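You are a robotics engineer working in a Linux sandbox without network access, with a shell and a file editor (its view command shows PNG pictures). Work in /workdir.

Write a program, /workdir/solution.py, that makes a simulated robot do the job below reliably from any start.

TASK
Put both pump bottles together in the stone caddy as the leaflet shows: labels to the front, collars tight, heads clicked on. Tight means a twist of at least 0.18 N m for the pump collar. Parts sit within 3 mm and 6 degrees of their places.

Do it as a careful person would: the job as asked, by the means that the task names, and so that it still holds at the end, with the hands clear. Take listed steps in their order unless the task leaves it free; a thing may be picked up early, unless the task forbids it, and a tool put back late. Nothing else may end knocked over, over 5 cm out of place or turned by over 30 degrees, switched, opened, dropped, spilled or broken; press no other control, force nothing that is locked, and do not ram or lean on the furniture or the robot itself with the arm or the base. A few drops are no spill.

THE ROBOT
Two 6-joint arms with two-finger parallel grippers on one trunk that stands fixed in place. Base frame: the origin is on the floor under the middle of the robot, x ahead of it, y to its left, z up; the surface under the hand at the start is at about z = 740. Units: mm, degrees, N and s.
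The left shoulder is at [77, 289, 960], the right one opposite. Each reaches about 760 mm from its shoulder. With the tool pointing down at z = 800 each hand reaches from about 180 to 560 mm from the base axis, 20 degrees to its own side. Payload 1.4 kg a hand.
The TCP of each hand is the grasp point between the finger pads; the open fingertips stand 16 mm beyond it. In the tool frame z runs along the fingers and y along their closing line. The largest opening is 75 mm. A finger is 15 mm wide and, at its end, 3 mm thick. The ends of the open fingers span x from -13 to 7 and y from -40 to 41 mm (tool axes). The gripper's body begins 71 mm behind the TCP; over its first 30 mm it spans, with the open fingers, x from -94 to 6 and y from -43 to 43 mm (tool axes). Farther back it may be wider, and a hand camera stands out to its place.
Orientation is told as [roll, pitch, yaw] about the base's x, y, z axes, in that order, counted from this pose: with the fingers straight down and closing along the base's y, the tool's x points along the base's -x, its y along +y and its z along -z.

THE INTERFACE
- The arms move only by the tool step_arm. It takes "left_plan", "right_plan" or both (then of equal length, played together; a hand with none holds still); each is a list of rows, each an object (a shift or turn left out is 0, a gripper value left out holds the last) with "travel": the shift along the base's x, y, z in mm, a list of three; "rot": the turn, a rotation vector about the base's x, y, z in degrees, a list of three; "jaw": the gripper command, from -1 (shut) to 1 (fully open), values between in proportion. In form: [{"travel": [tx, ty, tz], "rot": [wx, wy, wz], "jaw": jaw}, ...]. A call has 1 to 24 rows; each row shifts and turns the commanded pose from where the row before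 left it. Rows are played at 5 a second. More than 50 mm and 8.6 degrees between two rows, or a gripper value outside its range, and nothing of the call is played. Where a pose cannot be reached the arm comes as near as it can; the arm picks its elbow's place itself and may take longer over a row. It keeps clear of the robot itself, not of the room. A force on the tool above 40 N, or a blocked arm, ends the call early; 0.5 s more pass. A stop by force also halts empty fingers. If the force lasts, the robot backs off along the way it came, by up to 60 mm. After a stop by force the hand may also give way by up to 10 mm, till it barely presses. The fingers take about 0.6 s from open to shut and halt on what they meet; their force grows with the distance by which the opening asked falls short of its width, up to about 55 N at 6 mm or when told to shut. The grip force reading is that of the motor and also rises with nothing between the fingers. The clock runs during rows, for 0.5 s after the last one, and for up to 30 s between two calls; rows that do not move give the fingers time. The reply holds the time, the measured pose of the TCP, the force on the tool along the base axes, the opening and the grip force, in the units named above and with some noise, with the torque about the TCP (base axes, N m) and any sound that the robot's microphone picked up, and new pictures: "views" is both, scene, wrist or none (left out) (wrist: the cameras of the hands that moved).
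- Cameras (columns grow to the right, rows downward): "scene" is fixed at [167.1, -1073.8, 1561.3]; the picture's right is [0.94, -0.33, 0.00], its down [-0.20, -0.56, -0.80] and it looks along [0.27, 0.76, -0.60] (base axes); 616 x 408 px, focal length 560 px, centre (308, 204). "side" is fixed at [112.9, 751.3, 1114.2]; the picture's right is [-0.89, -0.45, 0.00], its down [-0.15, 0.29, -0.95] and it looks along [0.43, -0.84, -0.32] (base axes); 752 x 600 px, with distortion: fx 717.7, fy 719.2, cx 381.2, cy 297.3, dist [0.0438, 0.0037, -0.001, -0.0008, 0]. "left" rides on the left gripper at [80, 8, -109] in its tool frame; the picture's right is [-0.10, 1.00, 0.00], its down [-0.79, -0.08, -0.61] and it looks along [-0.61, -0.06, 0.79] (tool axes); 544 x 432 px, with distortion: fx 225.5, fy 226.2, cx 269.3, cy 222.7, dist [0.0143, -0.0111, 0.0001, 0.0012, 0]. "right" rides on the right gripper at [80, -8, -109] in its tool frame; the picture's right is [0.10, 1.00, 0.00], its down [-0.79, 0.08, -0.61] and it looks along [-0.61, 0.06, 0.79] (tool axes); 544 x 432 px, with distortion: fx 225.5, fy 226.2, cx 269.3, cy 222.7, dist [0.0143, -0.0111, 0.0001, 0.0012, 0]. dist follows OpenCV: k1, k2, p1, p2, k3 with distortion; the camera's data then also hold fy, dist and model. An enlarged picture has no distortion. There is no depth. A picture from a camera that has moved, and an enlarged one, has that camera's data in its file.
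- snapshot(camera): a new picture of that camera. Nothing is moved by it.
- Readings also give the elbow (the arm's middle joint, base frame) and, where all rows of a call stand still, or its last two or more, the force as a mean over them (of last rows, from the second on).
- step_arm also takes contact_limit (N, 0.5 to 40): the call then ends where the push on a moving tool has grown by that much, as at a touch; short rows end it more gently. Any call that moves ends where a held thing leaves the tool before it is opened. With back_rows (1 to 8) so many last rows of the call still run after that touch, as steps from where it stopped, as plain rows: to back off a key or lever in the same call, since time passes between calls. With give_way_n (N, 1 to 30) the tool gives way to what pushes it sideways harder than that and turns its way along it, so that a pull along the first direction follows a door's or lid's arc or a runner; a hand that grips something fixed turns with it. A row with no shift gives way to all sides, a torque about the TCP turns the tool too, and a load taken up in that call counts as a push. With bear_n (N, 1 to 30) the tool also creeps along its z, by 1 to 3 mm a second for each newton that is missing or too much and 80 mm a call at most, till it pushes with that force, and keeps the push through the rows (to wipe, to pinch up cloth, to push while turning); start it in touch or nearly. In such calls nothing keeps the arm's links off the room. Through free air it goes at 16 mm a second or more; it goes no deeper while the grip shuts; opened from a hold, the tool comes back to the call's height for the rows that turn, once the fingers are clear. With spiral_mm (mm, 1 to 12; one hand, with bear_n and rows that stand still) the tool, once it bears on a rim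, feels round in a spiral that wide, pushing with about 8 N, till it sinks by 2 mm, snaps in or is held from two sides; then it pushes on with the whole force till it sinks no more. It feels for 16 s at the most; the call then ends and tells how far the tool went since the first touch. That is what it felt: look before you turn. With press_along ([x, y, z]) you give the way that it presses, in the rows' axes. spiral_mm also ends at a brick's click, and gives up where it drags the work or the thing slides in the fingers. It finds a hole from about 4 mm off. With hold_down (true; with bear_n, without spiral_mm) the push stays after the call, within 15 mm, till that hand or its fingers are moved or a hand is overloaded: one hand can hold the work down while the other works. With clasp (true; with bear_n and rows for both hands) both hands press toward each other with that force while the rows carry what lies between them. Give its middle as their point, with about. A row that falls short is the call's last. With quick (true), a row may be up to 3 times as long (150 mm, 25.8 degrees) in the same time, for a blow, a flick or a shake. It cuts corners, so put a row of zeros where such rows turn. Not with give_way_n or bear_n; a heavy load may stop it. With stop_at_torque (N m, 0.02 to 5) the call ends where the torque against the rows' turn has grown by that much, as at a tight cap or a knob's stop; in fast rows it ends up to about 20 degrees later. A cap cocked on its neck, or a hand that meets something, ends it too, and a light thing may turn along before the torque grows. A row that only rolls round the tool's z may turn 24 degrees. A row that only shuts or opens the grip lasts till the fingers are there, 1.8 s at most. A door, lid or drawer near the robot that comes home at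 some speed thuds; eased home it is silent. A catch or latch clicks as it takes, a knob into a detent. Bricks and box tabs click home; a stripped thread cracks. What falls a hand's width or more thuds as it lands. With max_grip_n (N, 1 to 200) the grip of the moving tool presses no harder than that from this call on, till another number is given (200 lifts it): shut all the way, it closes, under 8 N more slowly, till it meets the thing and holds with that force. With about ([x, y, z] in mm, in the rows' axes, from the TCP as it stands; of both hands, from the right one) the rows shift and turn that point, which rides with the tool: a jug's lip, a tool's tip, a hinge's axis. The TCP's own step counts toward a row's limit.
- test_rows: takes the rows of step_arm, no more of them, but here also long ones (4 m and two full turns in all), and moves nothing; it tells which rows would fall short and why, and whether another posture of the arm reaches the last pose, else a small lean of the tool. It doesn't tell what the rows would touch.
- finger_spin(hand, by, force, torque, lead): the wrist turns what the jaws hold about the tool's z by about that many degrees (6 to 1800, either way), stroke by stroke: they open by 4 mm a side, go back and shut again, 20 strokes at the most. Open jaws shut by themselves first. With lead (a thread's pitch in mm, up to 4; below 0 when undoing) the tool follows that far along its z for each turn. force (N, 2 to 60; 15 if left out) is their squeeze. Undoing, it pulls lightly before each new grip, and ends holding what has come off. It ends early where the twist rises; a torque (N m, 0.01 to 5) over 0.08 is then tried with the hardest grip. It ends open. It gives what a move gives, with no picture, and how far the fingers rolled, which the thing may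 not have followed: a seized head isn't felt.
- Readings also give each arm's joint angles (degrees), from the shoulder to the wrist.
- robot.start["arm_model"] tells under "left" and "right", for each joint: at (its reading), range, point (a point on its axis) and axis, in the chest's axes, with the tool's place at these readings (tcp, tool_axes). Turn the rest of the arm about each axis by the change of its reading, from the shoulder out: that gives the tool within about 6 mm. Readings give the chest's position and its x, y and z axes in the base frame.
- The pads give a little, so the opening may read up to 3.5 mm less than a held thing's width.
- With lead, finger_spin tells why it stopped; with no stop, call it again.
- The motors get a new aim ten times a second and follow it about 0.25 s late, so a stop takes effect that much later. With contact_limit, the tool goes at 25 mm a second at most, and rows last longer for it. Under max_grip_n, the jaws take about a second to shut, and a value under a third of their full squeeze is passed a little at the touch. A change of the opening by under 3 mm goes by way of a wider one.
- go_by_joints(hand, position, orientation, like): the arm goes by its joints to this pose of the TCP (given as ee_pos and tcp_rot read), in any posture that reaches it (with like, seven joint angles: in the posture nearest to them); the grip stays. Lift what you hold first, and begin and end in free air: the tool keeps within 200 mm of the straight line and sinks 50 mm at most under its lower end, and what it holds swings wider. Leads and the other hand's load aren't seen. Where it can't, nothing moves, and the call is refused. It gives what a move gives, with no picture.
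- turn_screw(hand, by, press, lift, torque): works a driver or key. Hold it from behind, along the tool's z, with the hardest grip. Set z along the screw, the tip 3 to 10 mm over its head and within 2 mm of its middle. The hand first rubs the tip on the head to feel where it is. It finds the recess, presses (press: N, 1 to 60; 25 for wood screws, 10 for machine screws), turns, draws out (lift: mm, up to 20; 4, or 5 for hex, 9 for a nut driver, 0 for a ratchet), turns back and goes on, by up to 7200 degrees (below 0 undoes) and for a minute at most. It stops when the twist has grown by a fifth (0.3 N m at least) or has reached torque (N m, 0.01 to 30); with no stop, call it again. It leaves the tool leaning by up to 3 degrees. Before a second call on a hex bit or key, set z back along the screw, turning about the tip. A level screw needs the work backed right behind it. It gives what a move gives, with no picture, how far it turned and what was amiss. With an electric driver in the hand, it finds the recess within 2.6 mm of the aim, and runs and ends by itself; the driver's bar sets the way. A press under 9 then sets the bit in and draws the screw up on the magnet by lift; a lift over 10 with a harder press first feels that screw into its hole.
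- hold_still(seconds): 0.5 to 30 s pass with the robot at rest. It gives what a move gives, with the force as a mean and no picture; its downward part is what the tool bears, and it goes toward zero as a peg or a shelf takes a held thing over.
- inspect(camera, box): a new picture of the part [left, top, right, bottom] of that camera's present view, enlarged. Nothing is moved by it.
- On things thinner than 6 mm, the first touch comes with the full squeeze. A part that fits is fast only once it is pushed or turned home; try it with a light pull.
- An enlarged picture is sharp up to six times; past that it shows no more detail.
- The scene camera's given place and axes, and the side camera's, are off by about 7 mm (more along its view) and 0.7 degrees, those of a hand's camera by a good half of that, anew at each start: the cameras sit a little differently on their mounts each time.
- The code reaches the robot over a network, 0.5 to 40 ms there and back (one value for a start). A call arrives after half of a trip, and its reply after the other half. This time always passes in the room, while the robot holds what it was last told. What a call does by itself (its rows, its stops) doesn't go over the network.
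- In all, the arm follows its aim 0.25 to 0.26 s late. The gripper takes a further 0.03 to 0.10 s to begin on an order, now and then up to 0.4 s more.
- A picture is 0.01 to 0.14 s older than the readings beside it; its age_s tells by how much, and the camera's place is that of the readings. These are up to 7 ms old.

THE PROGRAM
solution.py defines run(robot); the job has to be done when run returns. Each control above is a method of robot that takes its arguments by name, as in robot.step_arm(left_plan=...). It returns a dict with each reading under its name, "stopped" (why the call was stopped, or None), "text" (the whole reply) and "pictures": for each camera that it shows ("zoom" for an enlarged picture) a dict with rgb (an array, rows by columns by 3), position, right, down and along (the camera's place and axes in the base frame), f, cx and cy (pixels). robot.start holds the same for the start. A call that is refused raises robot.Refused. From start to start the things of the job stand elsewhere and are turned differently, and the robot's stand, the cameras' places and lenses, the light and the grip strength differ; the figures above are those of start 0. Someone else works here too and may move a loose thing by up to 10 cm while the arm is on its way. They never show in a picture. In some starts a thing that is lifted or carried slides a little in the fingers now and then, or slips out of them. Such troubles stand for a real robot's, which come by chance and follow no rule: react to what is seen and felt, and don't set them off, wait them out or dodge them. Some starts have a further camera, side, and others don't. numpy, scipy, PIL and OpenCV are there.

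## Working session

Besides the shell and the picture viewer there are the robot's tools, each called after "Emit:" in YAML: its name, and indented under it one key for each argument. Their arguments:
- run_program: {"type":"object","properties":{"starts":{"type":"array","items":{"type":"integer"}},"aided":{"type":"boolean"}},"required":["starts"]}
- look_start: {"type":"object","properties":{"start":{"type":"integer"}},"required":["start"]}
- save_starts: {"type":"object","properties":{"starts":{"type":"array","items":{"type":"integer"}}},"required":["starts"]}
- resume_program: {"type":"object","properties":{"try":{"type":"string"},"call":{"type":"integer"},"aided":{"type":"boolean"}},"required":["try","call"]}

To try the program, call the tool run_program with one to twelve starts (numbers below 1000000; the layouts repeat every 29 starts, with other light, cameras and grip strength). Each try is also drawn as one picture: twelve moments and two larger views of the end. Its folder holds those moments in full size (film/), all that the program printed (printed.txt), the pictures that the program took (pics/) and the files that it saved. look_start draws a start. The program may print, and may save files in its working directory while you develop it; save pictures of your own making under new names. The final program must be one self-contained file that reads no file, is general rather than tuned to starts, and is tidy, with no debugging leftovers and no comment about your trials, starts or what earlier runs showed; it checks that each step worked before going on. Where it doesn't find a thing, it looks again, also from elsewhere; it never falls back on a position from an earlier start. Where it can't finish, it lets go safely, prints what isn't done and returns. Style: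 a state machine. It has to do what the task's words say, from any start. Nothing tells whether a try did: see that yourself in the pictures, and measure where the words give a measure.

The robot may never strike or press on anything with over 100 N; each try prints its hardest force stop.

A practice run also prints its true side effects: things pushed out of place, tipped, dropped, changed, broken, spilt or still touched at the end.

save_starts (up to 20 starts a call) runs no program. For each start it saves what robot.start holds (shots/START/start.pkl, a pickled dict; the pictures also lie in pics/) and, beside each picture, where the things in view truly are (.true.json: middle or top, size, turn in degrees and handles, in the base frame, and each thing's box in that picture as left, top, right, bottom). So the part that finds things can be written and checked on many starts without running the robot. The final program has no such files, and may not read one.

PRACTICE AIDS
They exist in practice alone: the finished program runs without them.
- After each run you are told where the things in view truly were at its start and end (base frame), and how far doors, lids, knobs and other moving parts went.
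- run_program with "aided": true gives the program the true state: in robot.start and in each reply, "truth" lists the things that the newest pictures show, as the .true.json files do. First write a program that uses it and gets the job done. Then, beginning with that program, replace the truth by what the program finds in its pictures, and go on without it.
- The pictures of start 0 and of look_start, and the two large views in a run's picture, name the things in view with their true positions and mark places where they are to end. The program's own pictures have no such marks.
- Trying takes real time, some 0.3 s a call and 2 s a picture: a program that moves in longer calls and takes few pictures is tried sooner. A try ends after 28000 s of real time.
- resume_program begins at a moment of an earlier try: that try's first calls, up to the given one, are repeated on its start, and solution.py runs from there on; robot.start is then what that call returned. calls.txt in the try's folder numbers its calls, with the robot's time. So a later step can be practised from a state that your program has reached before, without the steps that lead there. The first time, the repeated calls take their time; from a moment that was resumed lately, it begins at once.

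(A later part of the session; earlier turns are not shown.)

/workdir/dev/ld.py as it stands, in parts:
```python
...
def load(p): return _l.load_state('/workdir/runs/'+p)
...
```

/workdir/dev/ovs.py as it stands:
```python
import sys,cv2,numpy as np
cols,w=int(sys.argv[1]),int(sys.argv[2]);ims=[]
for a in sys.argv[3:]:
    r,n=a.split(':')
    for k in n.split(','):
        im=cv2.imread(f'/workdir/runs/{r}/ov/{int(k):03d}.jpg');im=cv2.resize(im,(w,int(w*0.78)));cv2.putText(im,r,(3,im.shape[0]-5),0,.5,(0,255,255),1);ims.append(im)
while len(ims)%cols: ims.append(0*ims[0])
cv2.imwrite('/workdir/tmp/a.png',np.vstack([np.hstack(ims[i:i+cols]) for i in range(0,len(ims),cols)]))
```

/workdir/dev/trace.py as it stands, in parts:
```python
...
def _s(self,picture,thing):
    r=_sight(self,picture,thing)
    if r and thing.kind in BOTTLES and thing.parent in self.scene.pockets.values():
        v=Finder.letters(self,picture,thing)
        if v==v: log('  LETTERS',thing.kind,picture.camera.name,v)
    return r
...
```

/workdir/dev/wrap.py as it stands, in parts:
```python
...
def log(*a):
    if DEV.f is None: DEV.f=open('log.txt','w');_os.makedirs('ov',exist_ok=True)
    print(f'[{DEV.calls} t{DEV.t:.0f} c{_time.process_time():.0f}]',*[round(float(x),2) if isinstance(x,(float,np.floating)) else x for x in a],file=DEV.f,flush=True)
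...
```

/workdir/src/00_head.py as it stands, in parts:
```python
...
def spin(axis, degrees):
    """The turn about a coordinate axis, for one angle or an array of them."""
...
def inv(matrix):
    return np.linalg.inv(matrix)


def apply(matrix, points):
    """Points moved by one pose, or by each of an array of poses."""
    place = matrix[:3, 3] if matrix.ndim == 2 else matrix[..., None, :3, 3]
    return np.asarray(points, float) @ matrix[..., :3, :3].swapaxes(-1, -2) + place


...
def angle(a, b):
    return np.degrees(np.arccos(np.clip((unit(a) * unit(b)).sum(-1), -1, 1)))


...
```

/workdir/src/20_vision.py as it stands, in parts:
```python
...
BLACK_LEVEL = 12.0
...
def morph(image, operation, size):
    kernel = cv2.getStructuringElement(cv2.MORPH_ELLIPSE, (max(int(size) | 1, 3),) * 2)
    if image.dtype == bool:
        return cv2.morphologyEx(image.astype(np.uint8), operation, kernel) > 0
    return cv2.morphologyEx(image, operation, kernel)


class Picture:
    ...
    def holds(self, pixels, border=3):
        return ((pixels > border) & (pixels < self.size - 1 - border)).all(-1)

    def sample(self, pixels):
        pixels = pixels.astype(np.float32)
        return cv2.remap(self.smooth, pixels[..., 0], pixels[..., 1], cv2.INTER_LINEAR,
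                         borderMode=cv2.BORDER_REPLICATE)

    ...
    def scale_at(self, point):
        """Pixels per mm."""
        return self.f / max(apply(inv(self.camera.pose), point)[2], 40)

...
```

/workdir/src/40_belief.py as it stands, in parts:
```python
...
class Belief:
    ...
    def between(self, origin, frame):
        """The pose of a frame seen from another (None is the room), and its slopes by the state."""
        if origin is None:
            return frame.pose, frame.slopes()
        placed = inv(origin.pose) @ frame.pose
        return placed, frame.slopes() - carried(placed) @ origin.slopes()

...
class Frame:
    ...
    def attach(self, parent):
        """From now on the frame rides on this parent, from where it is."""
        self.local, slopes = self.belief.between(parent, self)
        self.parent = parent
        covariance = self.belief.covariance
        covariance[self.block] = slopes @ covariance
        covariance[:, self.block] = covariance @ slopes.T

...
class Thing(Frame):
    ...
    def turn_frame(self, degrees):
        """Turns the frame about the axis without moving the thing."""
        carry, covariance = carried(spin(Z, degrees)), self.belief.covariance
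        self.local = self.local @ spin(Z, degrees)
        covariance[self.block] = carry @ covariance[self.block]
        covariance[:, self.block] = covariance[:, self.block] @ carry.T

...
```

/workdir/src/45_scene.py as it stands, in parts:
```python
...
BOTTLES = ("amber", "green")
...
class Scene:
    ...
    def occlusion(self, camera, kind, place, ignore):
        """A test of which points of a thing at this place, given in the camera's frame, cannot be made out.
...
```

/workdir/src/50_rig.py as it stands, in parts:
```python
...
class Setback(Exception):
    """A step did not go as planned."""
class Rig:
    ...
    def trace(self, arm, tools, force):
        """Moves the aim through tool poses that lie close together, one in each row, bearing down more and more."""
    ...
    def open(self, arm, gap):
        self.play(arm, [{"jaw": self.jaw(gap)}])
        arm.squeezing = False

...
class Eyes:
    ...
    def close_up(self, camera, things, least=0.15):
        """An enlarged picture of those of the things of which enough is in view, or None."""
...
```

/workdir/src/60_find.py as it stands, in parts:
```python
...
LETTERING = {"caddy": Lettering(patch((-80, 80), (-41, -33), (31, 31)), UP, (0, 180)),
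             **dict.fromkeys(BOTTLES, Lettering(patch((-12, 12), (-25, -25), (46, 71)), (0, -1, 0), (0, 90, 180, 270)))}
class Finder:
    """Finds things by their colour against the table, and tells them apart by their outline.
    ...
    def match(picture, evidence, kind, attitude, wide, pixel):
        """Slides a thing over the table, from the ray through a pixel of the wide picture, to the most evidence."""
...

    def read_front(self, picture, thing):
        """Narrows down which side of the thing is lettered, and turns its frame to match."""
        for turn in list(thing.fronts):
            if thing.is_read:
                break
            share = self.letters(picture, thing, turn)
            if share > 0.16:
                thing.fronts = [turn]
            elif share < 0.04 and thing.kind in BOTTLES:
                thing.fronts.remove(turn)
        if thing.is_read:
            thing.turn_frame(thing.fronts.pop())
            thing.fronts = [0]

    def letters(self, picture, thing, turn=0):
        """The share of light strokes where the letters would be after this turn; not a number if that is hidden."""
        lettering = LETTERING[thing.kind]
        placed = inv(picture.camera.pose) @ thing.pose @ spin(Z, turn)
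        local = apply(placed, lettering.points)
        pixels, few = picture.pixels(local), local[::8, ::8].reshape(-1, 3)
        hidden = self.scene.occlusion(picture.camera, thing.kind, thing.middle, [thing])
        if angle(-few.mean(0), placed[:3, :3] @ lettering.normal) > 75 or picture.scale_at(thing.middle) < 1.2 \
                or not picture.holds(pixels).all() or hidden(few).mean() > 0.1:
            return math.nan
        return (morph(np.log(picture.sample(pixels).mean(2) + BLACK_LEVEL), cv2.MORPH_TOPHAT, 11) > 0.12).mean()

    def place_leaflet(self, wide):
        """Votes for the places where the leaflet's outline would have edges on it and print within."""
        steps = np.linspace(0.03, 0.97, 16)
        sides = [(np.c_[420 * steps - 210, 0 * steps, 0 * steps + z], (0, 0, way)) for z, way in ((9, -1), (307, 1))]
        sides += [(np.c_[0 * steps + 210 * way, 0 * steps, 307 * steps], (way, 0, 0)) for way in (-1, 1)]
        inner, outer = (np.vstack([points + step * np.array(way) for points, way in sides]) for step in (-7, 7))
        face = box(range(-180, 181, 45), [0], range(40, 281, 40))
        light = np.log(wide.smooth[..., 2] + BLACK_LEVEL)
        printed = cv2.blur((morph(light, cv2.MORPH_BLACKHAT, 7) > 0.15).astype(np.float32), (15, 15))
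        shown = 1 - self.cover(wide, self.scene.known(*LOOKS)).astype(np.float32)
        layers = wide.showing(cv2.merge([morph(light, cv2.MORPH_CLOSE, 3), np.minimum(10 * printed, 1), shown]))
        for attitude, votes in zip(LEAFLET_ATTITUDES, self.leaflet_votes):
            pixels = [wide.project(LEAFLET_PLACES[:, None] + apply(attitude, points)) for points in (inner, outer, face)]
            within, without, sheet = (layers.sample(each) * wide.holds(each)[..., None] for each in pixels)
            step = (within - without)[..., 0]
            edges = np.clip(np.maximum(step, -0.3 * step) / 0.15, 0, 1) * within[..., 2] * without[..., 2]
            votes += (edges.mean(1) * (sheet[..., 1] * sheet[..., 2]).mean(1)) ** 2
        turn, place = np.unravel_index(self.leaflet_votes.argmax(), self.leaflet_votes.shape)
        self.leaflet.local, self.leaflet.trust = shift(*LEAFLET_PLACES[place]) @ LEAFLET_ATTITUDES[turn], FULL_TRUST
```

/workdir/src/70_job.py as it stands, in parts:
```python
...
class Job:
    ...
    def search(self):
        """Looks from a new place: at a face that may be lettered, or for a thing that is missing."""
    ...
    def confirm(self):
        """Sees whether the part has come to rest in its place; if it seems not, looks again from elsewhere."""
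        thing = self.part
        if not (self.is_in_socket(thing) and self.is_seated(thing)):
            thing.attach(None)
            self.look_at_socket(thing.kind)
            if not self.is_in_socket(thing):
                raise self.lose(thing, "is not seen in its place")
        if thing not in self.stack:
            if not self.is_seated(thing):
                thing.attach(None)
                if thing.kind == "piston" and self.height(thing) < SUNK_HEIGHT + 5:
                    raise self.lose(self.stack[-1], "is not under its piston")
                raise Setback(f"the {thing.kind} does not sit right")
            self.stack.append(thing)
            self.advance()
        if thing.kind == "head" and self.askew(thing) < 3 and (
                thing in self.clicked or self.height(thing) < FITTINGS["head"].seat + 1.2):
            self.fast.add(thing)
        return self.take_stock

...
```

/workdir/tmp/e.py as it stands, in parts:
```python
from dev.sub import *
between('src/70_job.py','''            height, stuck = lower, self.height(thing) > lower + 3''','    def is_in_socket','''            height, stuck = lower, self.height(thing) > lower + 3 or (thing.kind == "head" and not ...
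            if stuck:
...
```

```bash
cd /workdir && export OMP_NUM_THREADS=1 && cat > tmp/t17.py <<'EOF'
from dev.lib import *
import pickle
D=pickle.load(open('tmp/let1.pkl','rb'))+pickle.load(open('tmp/let2.pkl','rb'))
def th(x,k=11): return morph(np.log(x+BLACK_LEVEL),cv2.MORPH_TOPHAT,k)
F={'cur':lambda r:(th(r.mean(2))>0.12).mean(),
 'p85 mean':lambda r:np.percentile(th(r.mean(2)),85),
 'p85 min':lambda r:np.percentile(th(r.min(2)),85),
 'p85 minth':lambda r:np.percentile(np.min([th(r[...,c].copy()) for c in range(3)],0),85),
 'p90 minth':lambda r:np.percentile(np.min([th(r[...,c].copy()) for c in range(3)],0),90),
 }
for kind in ('amber','green','caddy'):
  for name,f in F.items():
    pos=np.sort([f(d['rgb']) for d in D if d['kind']==kind and d['turn']==0]);neg=np.sort([f(d['rgb']) for d in D if d['kind']==kind and d['turn']!=0])
    print(kind,name.ljust(10),len(pos),'pos low',pos[:5].round(2),'med',np.median(pos).round(2),'|',len(neg),'neg high',neg[-5:].round(2),'p80',np.percentile(neg,80).round(2))
rows=[]
for kind in ('amber','green'):
    f=F['p85 minth']
    pos=sorted([d for d in D if d['kind']==kind and d['turn']==0],key=lambda d:f(d['rgb']))[:10]
    neg=sorted([d for d in D if d['kind']==kind and d['turn']!=0],key=lambda d:-f(d['rgb']))[:10]
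    for s in (pos,neg): rows.append(np.hstack([cv2.resize(np.rot90(d['rgb'])[...,::-1].astype(np.uint8),(110,110)) for d in s]))
cv2.imwrite('tmp/a.png',np.vstack(rows))
EOF
python -m tmp.t17
```

```text
amber cur        100 pos low [0.1  0.38 0.38 0.39 0.4 ] med 0.51 | 194 neg high [0.07 0.08 0.08 0.11 0.18] p80 0.0
amber p85 mean   100 pos low [0.02 0.23 0.26 0.26 0.27] med 0.78 | 194 neg high [0.07 0.07 0.08 0.1  0.14] p80 0.01
amber p85 min    100 pos low [0.03 0.3  0.33 0.34 0.35] med 1.11 | 194 neg high [0.09 0.09 0.1  0.1  0.13] p80 0.04
amber p85 minth  100 pos low [0.01 0.19 0.21 0.21 0.22] med 0.61 | 194 neg high [0.04 0.05 0.05 0.07 0.09] p80 0.01
amber p90 minth  100 pos low [0.05 0.21 0.25 0.25 0.25] med 0.67 | 194 neg high [0.07 0.08 0.08 0.09 0.11] p80 0.01
green cur        105 pos low [0.36 0.36 0.36 0.38 0.4 ] med 0.5 | 171 neg high [0.01 0.01 0.02 0.04 0.08] p80 0.0
green p85 mean   105 pos low [0.28 0.42 0.45 0.45 0.49] med 0.9 | 171 neg high [0.03 0.04 0.04 0.05 0.07] p80 0.02
green p85 min    105 pos low [0.32 0.46 0.5  0.51 0.57] med 1.03 | 171 neg high [0.04 0.04 0.04 0.05 0.05] p80 0.03
green p85 minth  105 pos low [0.25 0.38 0.39 0.4  0.43] med 0.78 | 171 neg high [0.03 0.03 0.03 0.03 0.05] p80 0.01
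green p90 minth  105 pos low [0.29 0.43 0.45 0.47 0.49] med 0.86 | 171 neg high [0.04 0.04 0.04 0.05 0.05] p80 0.01
caddy cur        196 pos low [0.29 0.32 0.33 0.33 0.34] med 0.49 | 199 neg high [0. 0. 0. 0. 0.] p80 0.0
caddy p85 mean   196 pos low [0.29 0.29 0.33 0.36 0.36] med 0.58 | 199 neg high [0.01 0.01 0.01 0.01 0.01] p80 0.01
caddy p85 min    196 pos low [0.3  0.3  0.34 0.37 0.37] med 0.6 | 199 neg high [0.01 0.01 0.01 0.01 0.01] p80 0.01
caddy p85 minth  196 pos low [0.28 0.28 0.32 0.35 0.35] med 0.57 | 199 neg high [0.01 0.01 0.01 0.01 0.01] p80 0.01
caddy p90 minth  196 pos low [0.32 0.32 0.38 0.4  0.41] med 0.63 | 199 neg high [0.01 0.01 0.01 0.01 0.01] p80 0.01
```

View /workdir/tmp/a.png

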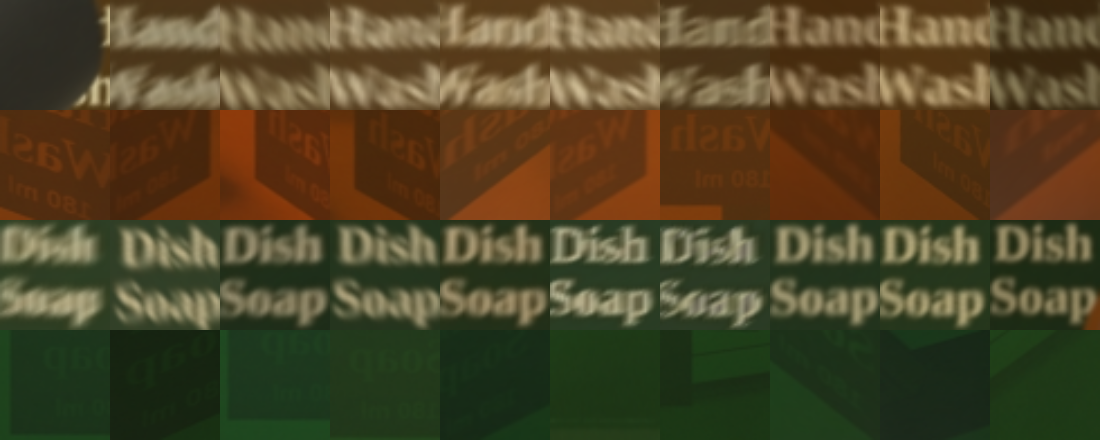

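```bash
cd /workdir && export OMP_NUM_THREADS=1 && cat > tmp/s.py <<'EOF'
from dev.lib import *
import pickle
D=pickle.load(open('tmp/let1.pkl','rb'))+pickle.load(open('tmp/let2.pkl','rb'))
def feat(r,a,b):
    logs=np.log(r+BLACK_LEVEL);sat=np.ptp(logs,axis=2)
    return ((morph(logs.min(2),cv2.MORPH_TOPHAT,11)>a)&(sat<b)).mean()
F={f'{a} {b}':functools.partial(feat,a=a,b=b) for a in (0.12,0.2) for b in (0.55,0.7,9)}
F['sat p10']=lambda r:np.percentile(np.ptp(np.log(r+BLACK_LEVEL),axis=2),10)
for kind in ('amber','green','caddy'):
  for name,f in F.items():
    pos=np.sort([f(d['rgb']) for d in D if d['kind']==kind and d['turn']==0]);neg=np.sort([f(d['rgb']) for d in D if d['kind']==kind and d['turn']!=0])
    print(kind,name.ljust(10),'pos low',pos[:5].round(2),'med',np.median(pos).round(2),'max',pos[-1].round(2),'| neg high',neg[-4:].round(2),'low',neg[:4].round(2))
print([(d['run'],d['n'],d['cam']) for d in D if d['turn']==0 and d['s']<0.2])
EOF
python -m tmp.s; grep -H LETTERS runs/0{29,30,31,32,34}_*/log.txt | awk '$NF<0.3' | cut -c6-100 | grep -v start93 | head -20
```

```text
amber 0.12 0.55  pos low [0.08 0.21 0.21 0.22 0.24] med 0.35 max 0.49 | neg high [0. 0. 0. 0.] low [0. 0. 0. 0.]
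amber 0.12 0.7   pos low [0.1  0.31 0.32 0.32 0.32] med 0.46 max 0.56 | neg high [0. 0. 0. 0.] low [0. 0. 0. 0.]
amber 0.12 9     pos low [0.1  0.43 0.43 0.44 0.44] med 0.55 max 0.61 | neg high [0.08 0.09 0.1  0.16] low [0. 0. 0. 0.]
amber 0.2 0.55   pos low [0.07 0.21 0.21 0.22 0.24] med 0.34 max 0.45 | neg high [0. 0. 0. 0.] low [0. 0. 0. 0.]
amber 0.2 0.7    pos low [0.09 0.31 0.32 0.32 0.32] med 0.44 max 0.52 | neg high [0. 0. 0. 0.] low [0. 0. 0. 0.]
amber 0.2 9      pos low [0.09 0.32 0.33 0.34 0.34] med 0.51 max 0.58 | neg high [0.01 0.01 0.02 0.04] low [0. 0. 0. 0.]
amber sat p10    pos low [0.16 0.2  0.26 0.26 0.28] med 0.37 max 0.48 | neg high [1.75 1.76 1.78 1.92] low [0.47 0.57 0.63 0.67]
green 0.12 0.55  pos low [0.35 0.36 0.36 0.38 0.39] med 0.51 max 0.58 | neg high [0.   0.   0.01 0.02] low [0. 0. 0. 0.]
green 0.12 0.7   pos low [0.35 0.36 0.36 0.38 0.39] med 0.51 max 0.58 | neg high [0.01 0.01 0.02 0.02] low [0. 0. 0. 0.]
green 0.12 9     pos low [0.35 0.36 0.36 0.38 0.39] med 0.51 max 0.58 | neg high [0.01 0.01 0.02 0.02] low [0. 0. 0. 0.]
green 0.2 0.55   pos low [0.32 0.33 0.34 0.34 0.34] med 0.47 max 0.54 | neg high [0. 0. 0. 0.] low [0. 0. 0. 0.]
green 0.2 0.7    pos low [0.32 0.33 0.34 0.34 0.34] med 0.47 max 0.54 | neg high [0. 0. 0. 0.] low [0. 0. 0. 0.]
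green 0.2 9      pos low [0.32 0.33 0.34 0.34 0.34] med 0.47 max 0.54 | neg high [0. 0. 0. 0.] low [0. 0. 0. 0.]
green sat p10    pos low [0.19 0.2  0.2  0.21 0.21] med 0.28 max 0.39 | neg high [0.73 0.73 0.74 0.78] low [0.21 0.28 0.29 0.3 ]
caddy 0.12 0.55  pos low [0.28 0.32 0.32 0.33 0.34] med 0.49 max 0.55 | neg high [0. 0. 0. 0.] low [0. 0. 0. 0.]
caddy 0.12 0.7   pos low [0.28 0.32 0.32 0.33 0.34] med 0.49 max 0.55 | neg high [0. 0. 0. 0.] low [0. 0. 0. 0.]
caddy 0.12 9     pos low [0.28 0.32 0.32 0.33 0.34] med 0.49 max 0.55 | neg high [0. 0. 0. 0.] low [0. 0. 0. 0.]
caddy 0.2 0.55   pos low [0.24 0.27 0.29 0.29 0.29] med 0.43 max 0.49 | neg high [0. 0. 0. 0.] low [0. 0. 0. 0.]
caddy 0.2 0.7    pos low [0.24 0.27 0.29 0.29 0.29] med 0.43 max 0.49 | neg high [0. 0. 0. 0.] low [0. 0. 0. 0.]
caddy 0.2 9      pos low [0.24 0.27 0.29 0.29 0.29] med 0.43 max 0.49 | neg high [0. 0. 0. 0.] low [0. 0. 0. 0.]
caddy sat p10    pos low [0.01 0.01 0.01 0.01 0.01] med 0.07 max 0.22 | neg high [0.17 0.17 0.18 0.21] low [0.   0.   0.   0.01]
[('029_start20', 8, 'scene')]
```

```bash
cd /workdir && export OMP_NUM_THREADS=1 && cat > tmp/s.py <<'EOF'
from dev.sub import *
between('src/60_find.py','    def read_front(self, picture, thing):','    def place_leaflet','''    def read_front(self, picture, thing):
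        """Narrows down which side of the thing is lettered, and turns its frame to match."""
        for turn in list(thing.fronts):
            if thing.is_read:
                break
            lettered = self.is_lettered(picture, thing, turn)
            if lettered:
                thing.fronts = [turn]
            elif lettered is False:
                thing.fronts.remove(turn)
        if thing.is_read:
            thing.turn_frame(thing.fronts.pop())
            thing.fronts = [0]

    def is_misread(self, cameras, bottle):
        """Whether new pictures show a label on another side of the bottle, or its front blank."""
        pictures = filter(None, (self.eyes.close_up(camera, [bottle]) for camera in cameras))
        seen = {(turn == 0, self.is_lettered(picture, bottle, turn))
                for picture in pictures for turn in LETTERING[bottle.kind].turns}
        return (True, True) not in seen and ((True, False) in seen or (False, True) in seen)

    def is_lettered(self, picture, thing, turn):
        """True if the side at this turn shows pale strokes, False if it shows bare tinted glass, else None."""
        lettering = LETTERING[thing.kind]
        placed = inv(picture.camera.pose) @ thing.pose @ spin(Z, turn)
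        local = apply(placed, lettering.points)
        pixels, few = picture.pixels(local), local[::8, ::8].reshape(-1, 3)
        hidden = self.scene.occlusion(picture.camera, thing.kind, thing.middle, [thing])
        if angle(-few.mean(0), placed[:3, :3] @ lettering.normal) > 75 or picture.scale_at(thing.middle) < 1.2 \\
                or not picture.holds(pixels).all() or hidden(few).mean() > 0.1:
            return None
        logs = np.log(picture.sample(pixels) + BLACK_LEVEL)
        tint = np.ptp(logs, axis=2)
        strokes = ((morph(logs.min(2), cv2.MORPH_TOPHAT, 11) > 0.15) & (tint < 0.7)).mean()
        if strokes < 0.03 and np.median(tint) > 0.25 and thing.kind in BOTTLES:
            return False
        return True if strokes > 0.16 else None

''')
sub('src/70_job.py','''                raise Setback(f"the {thing.kind} does not sit right")
''','''                raise Setback(f"the {thing.kind} does not sit right")
            if thing.kind in BOTTLES and self.finder.is_misread(self.cameras, thing):
                thing.attach(None)
                thing.fronts = list(LETTERING[thing.kind].turns)
                raise Setback(f"the label of the {thing.kind} bottle is not at the front")
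''')
sub('dev/trace.py','''        v=Finder.letters(self,picture,thing)
        if v==v: log('  LETTERS',thing.kind,picture.camera.name,v)''','''        v=[Finder.is_lettered(self,picture,thing,t) for t in (0,90,180,270)]
        if v!=[None]*4: log('  LETTERS',thing.kind,picture.camera.name,str(v),'WRONG' if v[0] is False or any(v[1:]) else '')''')
EOF
python -m tmp.s && grep -n "def place_leaflet" -B4 src/60_find.py; W=190 dev/R 034_start73 92 110 | grep -v "  fit\| at \[" | head -40; echo;  W=190 dev/R 034_start105 158 172 | grep -v "  fit" | head -24; echo; W=190 dev/R 034_start65 195 209 | head -24
```

```text
255-        if strokes < 0.03 and np.median(tint) > 0.25 and thing.kind in BOTTLES:
256-            return False
257-        return True if strokes > 0.16 else None
258-
259:    def place_leaflet(self, wide):
[92 t74 c33] right 1 rows [ 3.4 2. -3.1] -> [ 737.8 -417.8 755.4] F [-11.4 2. 4.6] T [0.0, -0.03, -0.03] gap 17.6 0.1 
[93 t75 c33] right 1 rows [-0.5 0.3 -0.9] -> [ 738. -417.6 755.9] F [-0.1 0.6 3.3] T [-0.01, 0.04, -0.01] gap 17.6 0.1 
[93 t75 c33] == grasp
[94 t76 c33] right 1 rows [0 0 0] {'max_grip_n': 50} -> [ 737.8 -417.8 755.6] F [ 1.4 -0.3 2.6] T [-0.01, 0.05, -0.01] gap 4.8 54.4 
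[95 t77 c33] right 4 rows [-11.6 -11.5 37.8] -> [ 725.3 -427.9 788.6] F [ 5.4 -1. -1.2] T [0.01, -0.02, 0.01] gap 0.0 38.2 
[96 t77 c34] fit 59 right barrel m0.38 s0.32 x4 step [-0. 2.2 1.6 -3.4 -1.2 0.1] scale 7.4
[97 t77 c34] fit 60 right barrel m0.00 s0.00 x0 step [0. 0. 0. 0. 0. 0.] scale 1.8
[97 t77 c34] fit 61 right barrel m0.00 s0.00 x0 step [0. 0. 0. 0. 0. 0.] scale 1.6
[97 t77 c34] fit 62 right barrel m0.00 s0.03 x0 step [0. 0. 0. 0. 0. 0.] scale 1.5
[97 t77 c34] fit 63 right barrel m0.00 s0.00 x0 step [ 0. 0. 8.3 12.9 6.3 0. ] scale 1.4
[97 t77 c34] fit 64 right barrel m0.00 s0.00 x0 step [-2. 4.1 8.4 12.9 6.3 -0.1] scale 1.3
[97 t77 c34] fit 65 right barrel m0.00 s0.00 x0 step [-3.2 7.5 7. 12.7 5.8 -0. ] scale 1.3
[97 t77 c34] fit 66 right barrel m0.82 s0.09 x1 step [-0.7 3.9 2.1 1.4 -0.1 0.5] scale 1.3
[97 t77 c34] fit 67 right barrel m0.50 s0.33 x1 step [-0.1 2.6 1.9 -3.2 -2.4 0.5] scale 1.2
[97 t77 c34] fit 68 right barrel m0.74 s0.88 x2 step [ 2.1 -4.4 -1.9 5.2 2.4 0.4] scale 1.3
[97 t77 c35] fit 69 right barrel m0.72 s0.87 x2 step [ 2.9 -6.9 1.3 -8.5 -3.6 0.2] scale 1.3
[97 t77 c35] fit 70 right barrel m0.56 s0.80 x4 step [ 0.7 0.1 1.9 -17.1 -7.7 0.3] scale 1.3
[97 t77 c35] fit 71 right barrel m0.35 s0.83 x2 step [ 1.2 -1.1 -0.1 -4.6 -7.4 -0.3] scale 1.4
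[97 t77 c35] fit 72 right barrel m0.25 s0.81 x6 step [ -0.1 0.2 1.3 -16.2 -11.9 -0.6] scale 1.5
[97 t77 c35] fit 73 right barrel m0.20 s0.72 x6 step [ -1.5 2.3 -6.7 -13.5 -4.3 -0. ] scale 1.6
[97 t77 c35] fit 74 right barrel m0.12 s0.74 x5 step [ -0.4 1.5 -4.9 -13.5 -6.4 0.2] scale 1.8
[97 t77 c35] fit 75 right barrel m0.74 s0.88 x2 step [ 2.1 -4.4 -1.9 5.2 2.4 0.4] scale 1.3
[97 t77 c35] fit 76 right barrel m0.74 s0.88 x2 step [ 2.1 -4.4 -1.9 5.2 2.4 0.4] scale 1.3
[97 t77 c35] == carry
[98 t80 c36] right 17 rows [-320.4 249.4 -2.9] -> [ 725.5 -428.4 789.2] F [-3.8 1.3 0.3] T [0.01, -0.05, -0.06] gap 0.0 38.3 STOP stopped in row 1 (right hand): the held thing left the tool;
[98 t80 c36] SETBACK carry the right arm was stopped: stopped in row 1 (right hand): the held thing left the tool; the commanded pose is now the measured one
[98 t80 c36] == recover
[100 t82 c36] right 1 rows [0 0 0] -> [ 725.9 -428.8 790.5] F [-3.7 -0.1 0.6] T [0.0, 0.0, -0.01] gap 0.0 38.0 
[101 t83 c36] right 1 rows [0 0 0] -> [ 725.5 -428.5 789.1] F [-5.1 1. -0.4] T [0.0, -0.01, -0.01] gap 12.1 0.0 
[102 t84 c36] right 4 rows [-12.1 -10.9 36.4] -> [ 714.2 -439. 825. ] F [ 4.8 -1.3 -1.3] T [0.01, -0.03, -0.03] gap 12.1 0.0 
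[103 t84 c36] fit 77 side caddy m0.99 s0.97 x0 step [ 0.7 0.2 -0.1 -0. -0.1 0. ] scale 4.1
[105 t84 c36] blob side grey [ 772. -451.] 682 [('barrel', 1417, 83)]
[105 t84 c36] fit 78 side barrel m0.84 s1.00 x0 step [-0.5 -0.6 1.2 0.1 -0.1 0. ] scale 3.2
[106 t84 c37] blob side grey [ 766. -417.] 118 []
[108 t84 c37] fit 79 scene barrel m0.92 s0.76 x1 step [-1.9 1.2 1.1 -0. 0. -0. ] scale 3.3
[109 t84 c38] blob scene grey [ 291. -465.] 6189 [('caddy', 11074, 0), ('barrel', 1578, 83), ('collar', 1534, 0)]

[158 t145 c40] right 1 rows [ 0.5 1.7 -2.2] -> [ 629.5 -461.7 812.2] F [-2.1 0.8 0. ] T [0.0, 0.02, -0.02] gap 66.7 0.0 
[158 t145 c40] == grasp
[159 t147 c40] right 1 rows [0 0 0] {'max_grip_n': 200} -> [ 629.7 -461.1 812.6] F [ 1.3 -0.8 0.6] T [0.17, 0.14, 0.03] gap 49.8 54.0 
[160 t148 c40] right 5 rows [ 9.3 -3.1 11.7] -> [ 630.3 -461. 815.1] F [ 8.5 -1.8 -2.9] T [0.05, 0.23, 0.0] gap 49.8 54.1 
[161 t150 c40] right 3 rows [-0.1 -0.1 20. ] -> [ 629.1 -462.3 831.6] F [ 2.3 -1.5 -5.6] T [0.0, 0.05, -0.02] gap 49.7 54.1 
[162 t150 c40] fit 83 right stand m0.99 s0.92 x4 step [-0.3 -2. 3.1 -0.7 0.4 0.2] scale 2.4
[162 t150 c40] stand at [ 634.6 -469.6 797.7] tilt 0.8 yaw 60.5
[162 t150 c40] == carry
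[163 t152 c40] right 16 rows [ 40.5 193.5 -2.9] -> [ 661.6 -358.8 841. ] F [5.9 0.3 0.3] T [-0.01, 0.05, 0.04] gap 0.0 41.0 STOP stopped in row 11 (right hand): the held thing left the tool;
[163 t152 c40] SETBACK carry the right arm was stopped: stopped in row 11 (right hand): the held thing left the tool; the commanded pose is now the measured one
[163 t152 c40] == recover
[165 t154 c40] right 1 rows [0 0 0] -> [ 661.6 -359.2 841. ] F [ 1. -0.2 -0.1] T [-0.02, 0.0, -0.01] gap 0.0 40.6 
[166 t155 c40] right 1 rows [0 0 0] -> [ 661.6 -359.3 841. ] F [0.2 0.9 0.4] T [0.01, 0.01, -0.02] gap 11.8 0.1 
[167 t156 c40] right 4 rows [-0.2 -0.8 40. ] -> [ 661. -359.1 880. ] F [-3.7 -0.1 -1.7] T [-0.01, -0.04, -0.03] gap 11.8 0.2 
[168 t156 c40] fit 84 scene caddy m0.95 s1.00 x0 step [-1.8 -0.2 1.6 0. -0.1 -0. ] scale 2.2
[168 t156 c40] caddy at [603.4 -15.8 755.8] tilt 0.2 yaw -93.6
[169 t156 c40] fit 85 side caddy m0.94 s0.78 x1 step [-4.7 -0.7 1.7 0.1 -0. 0.2] scale 4.2
[169 t156 c40] caddy at [603.1 -15.7 755.8] tilt 0.2 yaw -93.5
[171 t156 c41] blob side warm [ 662. -516.] 2506 [('stand', 11407, 0), ('amber', 6210, 0)]
[171 t156 c41] fit 86 side stand m0.99 s0.97 x0 step [-4.4 -2.3 -1.2 0. 0.1 0.1] scale 2.9
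[171 t156 c41] stand at [ 652.2 -420.9 778. ] tilt 0.1 yaw 64.6
[172 t156 c41] blob side grey [549. 287.] 140 []

[195 t188 c45] right 3 rows [ 5.5 -2.9 5.3] -> [ 453.6 -444. 824.4] F [ 3.6 0.5 -0.2] T [0.14, 0.26, -0.09] gap 48.4 59.6 
[196 t189 c45] right 3 rows [-0. 0. 19.9] -> [ 454.5 -444. 841.7] F [ 3. -1.8 -6.5] T [0.02, -0.03, 0.02] gap 46.8 51.9 
[197 t189 c45] fit 100 right stand m0.98 s0.87 x4 step [ -0.3 -14.1 0.4 -9.3 0. -0.1] scale 2.4
[197 t189 c45] stand at [ 459.9 -447.7 795.3] tilt 9.3 yaw 30.0
[197 t189 c45] == carry
[197 t189 c45] MOVE stand amber right hold 0 cost 4.37 final False lean 20.62 from [ 460. -448. 795.] to [ 621. -361.] pick [-16. 25. 109. 21. 20. 39.]
[197 t189 c45] == carry
[198 t195 c45] right 24 rows [155.3 72.5 0.4] -> [ 610.9 -373.4 843.6] F [-10. 1.4 -5.4] T [-0.02, -0.04, -0.01] gap 47.0 51.7 
[199 t196 c45] right 2 rows [10.2 4.7 -0.6] -> [ 621.8 -368.6 843.1] F [-0.9 0.3 -5.2] T [-0.06, -0.04, -0.07] gap 47.1 51.4 
[200 t196 c46] fit 101 right stand m1.00 s0.87 x0 step [ 0.1 -1.6 -0.3 -1. -0. 0. ] scale 2.5
[200 t196 c46] stand at [ 623.9 -361.7 793.9] tilt 1.8 yaw 89.6
[200 t196 c46] == set_down
[201 t196 c46] right 2 rows [-0.4 0.8 -8.1] -> [ 621.3 -366.8 834.3] F [-9.4 0.8 -4.6] T [0.01, -0.03, 0.04] gap 47.1 51.0 
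[202 t197 c46] right 1 rows [-0.4 0.1 -0.1] -> [ 621.2 -366.5 836.3] F [ 8. -0.5 -2.8] T [0.03, 0.04, 0.03] gap 47.1 51.3 
[203 t197 c46] fit 102 right stand m0.97 s0.87 x0 step [-0. -0.2 -0.1 -0.2 0. 0. ] scale 2.6
[203 t197 c46] stand at [ 622.3 -360.4 786.7] tilt 0.6 yaw 90.3
[204 t198 c46] right 3 rows [-0.3 -0.1 -8.7] -> [ 620.8 -367.3 828.1] F [-5. 0.9 -4.5] T [-0.02, 0.0, -0.02] gap 47.1 51.5 
[205 t200 c46] right 3 rows [-4.9 0.4 -6.8] -> [ 620.3 -367.1 826.8] F [-6.9 0.7 1.1] T [-0.07, -0.05, -0.02] gap 47.1 51.0 
[206 t201 c46] right 1 rows [0 0 0] -> [ 620.5 -367. 827.2] F [-0.1 -0.2 -0.3] T [0.0, -0.02, 0.01] gap 64.8 0.1 
[207 t202 c46] right 3 rows [ 0.3 -0.1 30.3] -> [ 622.7 -367.1 857.5] F [-6.2 0.3 -0.5] T [0.03, -0.05, 0.04] gap 64.8 0.0 
[208 t202 c46] fit 103 right stand m0.18 s0.92 x13 step [-10.8 -6.6 1. -0.1 0.2 -1.5] scale 2.5
[208 t202 c46] SETBACK set_down the stand did not stay where it was put
[208 t202 c46] == recover
```

```bash
cd /workdir && python dev/ovs.py 3 1500 034_start65:102,103 034_start73:58 && W=170 dev/R 034_start65 209 222 | grep -i "stand\|KNOWN" | head; W=190 dev/R 034_start73 78 93 | head -30
```

```text
[215 t204 c46] blob side warm [ 636. -336.] 2621 [('stand', 10857, 0), ('amber', 5709, 0)]
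[215 t204 c46] fit 107 side stand m1.00 s0.85 x1 step [ 7.3 -3.8 -4.8 -0. -0.1 -0. ] scale 3.0
[215 t204 c46] stand at [ 620. -360.8 778. ] tilt 0.0 yaw 90.2
[218 t204 c47] fit 108 scene stand m1.00 s0.81 x1 step [ 2.5 -1.1 -2.7 -0. -0.1 -0. ] scale 2.4
[218 t204 c47] stand at [ 620. -360.9 778. ] tilt 0.0 yaw 90.2
[221 t204 c48] fit 109 right stand m1.00 s0.92 x19 step [-0.3 -6.5 1.4 -0.6 0. 0. ] scale 2.6
[221 t204 c48] stand at [ 620.7 -361.2 778. ] tilt 0.1 yaw 90.1
[221 t204 c48] KNOWN {} lea[ 912 -210]t3 cad[ 506 -164]t3 sta[ 620 -361]t3 amb[530 87]t3 bar[ 575 -523]t3 bar[ 436 -587]t3 col[401 37]t3 col[469 -2]t3 hea[363 173]t3 pis[
[78 t58 c30] fit 54 right stand m0.88 s0.92 x0 step [ 0. -0. -0.1 -0. 0. -0.2] scale 2.5
[78 t58 c30] stand at [ 553.5 -556.3 788.5] tilt 0.5 yaw 89.4
[79 t59 c30] right 3 rows [-0.1 -0.9 -8.8] -> [ 547.6 -555.1 821.3] F [-2.8 2.2 -3.1] T [-0.02, 0.03, -0.01] gap 49.3 55.1 
[80 t61 c30] right 5 rows [-8.6 3.8 -9.8] -> [ 547.4 -555.6 819.9] F [ 2.4 -0.3 3.5] T [-0.34, 0.35, -0.13] gap 49.3 54.9 
[81 t62 c30] right 1 rows [0 0 0] -> [ 547.5 -555.3 820.1] F [ 0.8 -0.2 -0.1] T [-0.01, -0.01, -0.02] gap 64.5 0.1 
[82 t64 c30] right 4 rows [ 0.2 1.1 40.1] -> [ 548.1 -553.1 857.7] F [ 5.2 -3.7 -0.7] T [0.0, 0.03, -0.01] gap 64.5 0.1 
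[83 t64 c30] fit 55 right stand m0.99 s0.93 x0 step [-0.1 -0.4 0. -0.1 0.4 0.3] scale 2.3
[83 t64 c30] stand at [ 553.4 -557.8 778. ] tilt 0.1 yaw 90.8
[83 t64 c30] == choose
[83 t64 c33] MOVE barrel green right hold 5 cost 12.38 final False lean 132.0 from [ 773. -450. 752.] to [ 418. -159.] pick [-9. 79. 43. 7. 11. 40.]
[83 t64 c33] == approach
[84 t69 c33] right 8 rows [177.2 127.3 -68.6] -> [ 725.8 -425.8 791.4] F [ 2.2 -0.3 1.4] T [0.02, 0.05, 0.05] gap 17.6 0.0 
[85 t69 c33] fit 56 right barrel m0.81 s0.93 x5 step [-4.2 0.8 1.5 -0.1 -1.7 0. ] scale 4.9
[85 t69 c33] barrel at [ 770.9 -451.1 751.7] tilt 84.2 yaw 41.6
[86 t70 c33] right 2 rows [ 0.3 -0.1 -11. ] -> [ 725. -425.7 780. ] F [-3.6 1.6 0.6] T [-0.01, 0.04, 0.03] gap 17.6 0.0 
[87 t70 c33] fit 57 right barrel m0.25 s0.87 x10 step [ 1.6 1.2 -0.4 0.6 -0.7 -0.6] scale 7.0
[88 t71 c33] right 2 rows [ 2.7 2.1 -7.8] -> [ 727.5 -424.2 772.4] F [-5.5 0.5 2.1] T [0.05, 0.0, 0.01] gap 17.6 0.0 
[89 t72 c33] right 1 rows [ 0.3 0.2 -0.3] -> [ 728. -424.6 771.9] F [-4.7 0.4 0.4] T [0.02, -0.01, 0.01] gap 17.6 0.0 
[90 t73 c33] right 3 rows [ 5.1 4.9 -15.7] -> [ 733.2 -419.1 756.6] F [-5. 0.6 1.3] T [0.0, 0.04, 0.03] gap 17.6 0.0 
[91 t73 c33] fit 58 right barrel m0.76 s0.56 x7 step [ 2.6 -0.3 0.6 -0.3 -0.2 -0.5] scale 7.4
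[91 t73 c33] barrel at [ 771.6 -449.6 751.7] tilt 83.9 yaw 41.6
[92 t74 c33] right 1 rows [ 3.4 2. -3.1] -> [ 737.8 -417.8 755.4] F [-11.4 2. 4.6] T [0.0, -0.03, -0.03] gap 17.6 0.1 
[93 t75 c33] right 1 rows [-0.5 0.3 -0.9] -> [ 738. -417.6 755.9] F [-0.1 0.6 3.3] T [-0.01, 0.04, -0.01] gap 17.6 0.1 
[93 t75 c33] == grasp
```

View /workdir/tmp/a.png

```text
read_image /workdir/tmp/a.png failed: ret.returncode=1, ret.stderr=b'convert: the picture is 4500x1170 pixels; each side may be at most 4096\n'
```

```bash
cd /workdir && python dev/ovs.py 3 520 034_start65:102,103,109 034_start73:56,57,58
```

```text
(no output)
```

View /workdir/tmp/a.png

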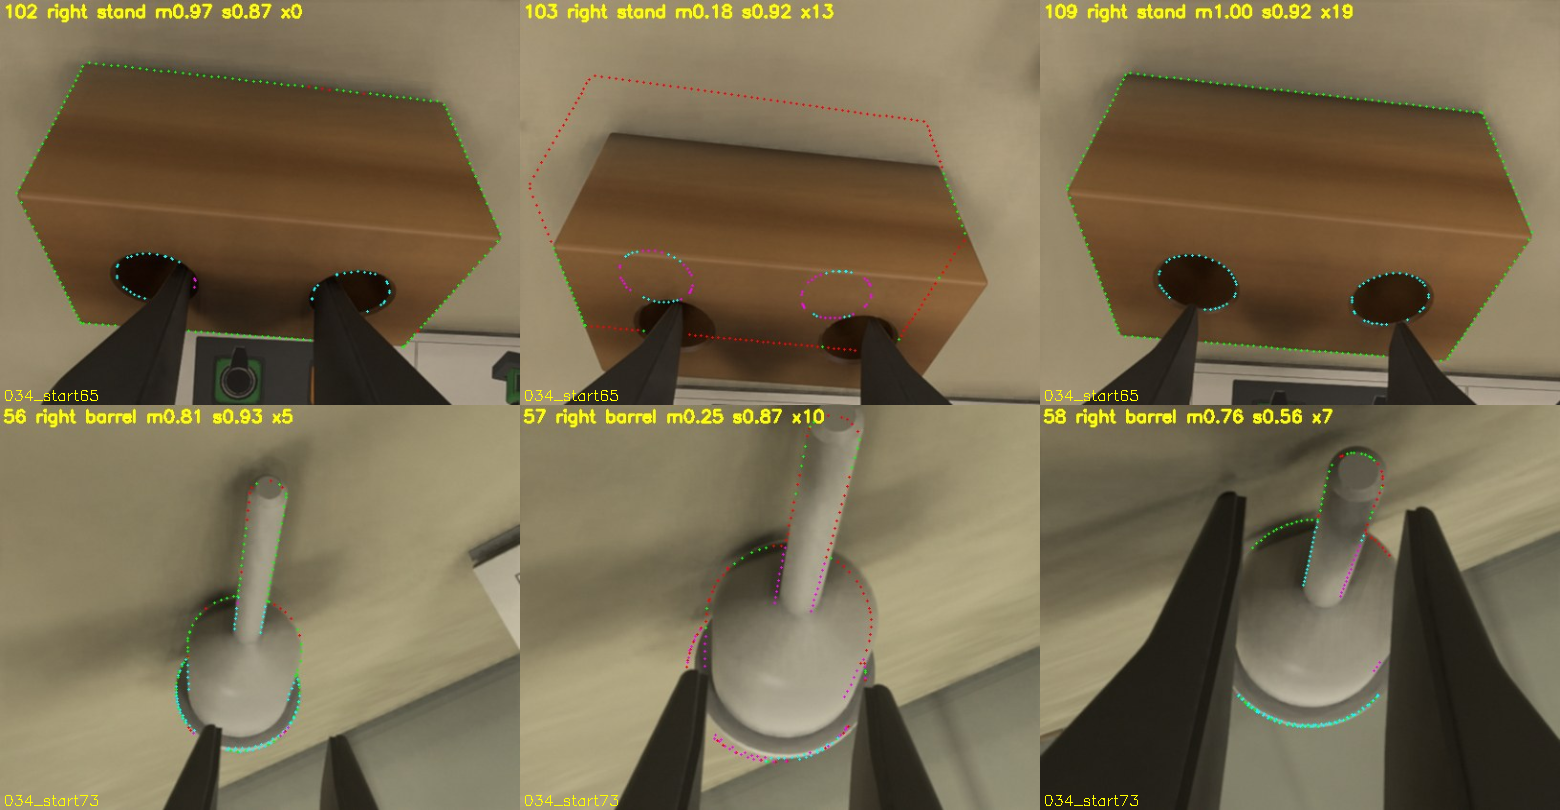

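```bash
cd /workdir && awk '/== tighten/{f=1} f{print} /SEAT collar.*True/{if(f) exit}' runs/034_start59/log.txt | tail -22 | cut -c1-330
```

```text
[454 t556 c87]     right 19 rows [-9.   8.8  2.8] {'stop_at_torque': 0.3} -> [ 612.7 -220.4  868.5] F [3.9 0.8 0.5] T [0.04, 0.11, 0.0] gap 41.2 26.8 STOP stopped in row 13 (right hand): the torque grew by the amount asked; the commanded pose is now the measured one right joints allow a turn about the tool's z of: [110.0, -130.0
[455 t557 c87]     right 1 rows [0 0 0]  -> [ 612.1 -220.6  867.8] F [1.9 0.1 0.5] T [0.03, 0.03, 0.0] gap 55.9 0.0  right joints allow a turn about the tool's z of: [110.0, -130.0]
[456 t560 c87]     right 10 rows [ 7.8 -5.4 -2.7]  -> [ 620.4 -226.4  866.5] F [-6.8  1.1 -0.1] T [-0.04, 0.03, -0.07] gap 55.9 0.2  right joints allow a turn about the tool's z of: [40.0, -50.0]
[457 t561 c87]     right 1 rows [0 0 0] {'max_grip_n': 30} -> [ 619.5 -225.8  865.2] F [-4.5 -0.4  0.7] T [0.02, -0.03, -0.02] gap 41.0 27.1  right joints allow a turn about the tool's z of: [40.0, -50.0]
[458 t562 c87]     right 20 rows [-3.9  0.3  1.5] {'stop_at_torque': 0.35} -> [ 618.6 -224.7  864.8] F [-5.4  0.4 -0.8] T [-0.02, 0.01, 0.03] gap 41.0 27.3 STOP stopped in row 5 (right hand): the torque grew by the amount asked; the commanded pose is now the measured one right joints allow a turn about the tool's z of: [180.0, -
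[459 t563 c87]     right 1 rows [0 0 0]  -> [ 618.1 -224.5  863.7] F [3.7 0.8 0.1] T [0.0, 0.01, 0.02] gap 54.9 0.0  right joints allow a turn about the tool's z of: [180.0, -50.0]
[462 t563 c87]   fit 355 right green m0.88 s0.14 x5 step [-1.9 -0.2  1.3  0.1  0.1  0.1] scale 6.5
[462 t563 c87]        green at [ 610.6 -221.4  802.7] tilt 0.0 yaw -24.4
[462 t563 c87]   fit 356 scene green m0.00 s0.00 x0 step [0. 0. 0. 0. 0. 0.] scale 2.2
[462 t563 c87]   fit 357 side green m0.90 s0.32 x1 step [ 1.7  6.4 -2.1  0.  -0.  -0.3] scale 3.4
[462 t563 c87]        green at [ 610.4 -221.1  802.7] tilt 0.1 yaw -24.5
[462 t563 c87]   fit 358 right collar m0.96 s0.88 x1 step [-0.9  0.3 -0.4  0.1  0.   0.2] scale 7.0
[462 t563 c87]   fit 359 scene collar m0.00 s0.00 x0 step [0. 0. 0. 0. 0. 0.] scale 2.3
[462 t563 c87]   fit 360 side collar m0.92 s0.35 x1 step [ 1.6 -0.7 -1.3  0.3  0.5 -0. ] scale 3.4
[462 t563 c87]   fit 361 right collar m0.96 s0.88 x1 step [-0.9  0.3 -0.4  0.1  0.   0.2] scale 7.0
[462 t563 c87]        collar at [ 610.2 -221.4  859. ] tilt 0.1 yaw 75.2
[462 t563 c87]   fit 362 scene collar m0.00 s0.00 x0 step [0. 0. 0. 0. 0. 0.] scale 2.3
[462 t563 c87]   fit 363 side collar m0.92 s0.36 x0 step [ 1.6 -0.8 -0.7  0.   0.2 -0. ] scale 3.4
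[462 t563 c87]        collar at [ 610.1 -221.4  858.8] tilt 0.3 yaw 75.2
[463 t565 c87]     right 2 rows [-0.6 -0.7  2.4]  -> [ 617.8 -225.   866.9] F [ 9.2 -0.3  0. ] T [0.02, 0.03, 0.05] gap 54.9 0.0  right joints allow a turn about the tool's z of: [180.0, -60.0]
[464 t566 c87]     right 5 rows [ 0.5 -0.1 69.8]  -> [ 619.5 -224.   937.3] F [-10.8   0.9  -2. ] T [-0.02, -0.01, 0.08] gap 54.9 0.1  right joints allow a turn about the tool's z of: [30.0, -60.0]
[464 t566 c87] SEAT collar [-0.1 -0.2 95.5 -0.1  0.3 99.7] tilt 0.24 True
```

```bash
cd /workdir && cat > tmp/tight.py <<'EOF'
import re,glob,sys,collections
C=collections.Counter();H=[];odd=[]
for d in sum((sorted(glob.glob(f'runs/{r}_start*/log.txt')) for r in sys.argv[1:]),[]):
    cur=None
    for l in open(d):
        if '== tighten' in l: cur=[]
        if cur is None: continue
        m=re.search(r"(\d+) rows.*stop_at_torque': ([\d.]+)",l)
        if m:
            s=re.search(r'stopped in row (\d+)',l);cur.append((float(m.group(2)),int(s.group(1)) if s else None,int(m.group(1))))
        m=re.search(r'SEAT collar \[(.*?)\]',l)
        if m:
            H.append(float(m.group(1).split()[2]));C[cur[-1][1]]+=1
            if sum(c[1] is not None for c in cur)!=2 or cur[-1][1]>9: odd.append((d[5:-8],[c for c in cur if c[1] or c[0]>0.3]))
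            cur=None
print(sorted(C.items()));H.sort();print(len(H),H[:3],H[len(H)//2],H[-5:]);print(*odd,sep='\n')
EOF
python tmp/tight.py 029 030 031 032 034
```

```text
[(4, 1), (5, 57), (6, 25), (7, 8), (8, 3), (9, 2), (10, 1), (11, 3), (13, 1)]
101 [95.1, 95.1, 95.1] 95.5 [96.0, 96.0, 96.0, 96.1, 96.2]
('029_start26', [(0.3, 4, 24), (0.35, 13, 20)])
('029_start27', [(0.3, 9, 24), (0.35, 10, 16)])
('030_start29', [(0.3, 19, 24), (0.35, 11, 20)])
('030_start31', [(0.3, 16, 23), (0.35, 11, 16)])
('032_start1008', [(0.3, 5, 6), (0.35, 11, 16)])
```

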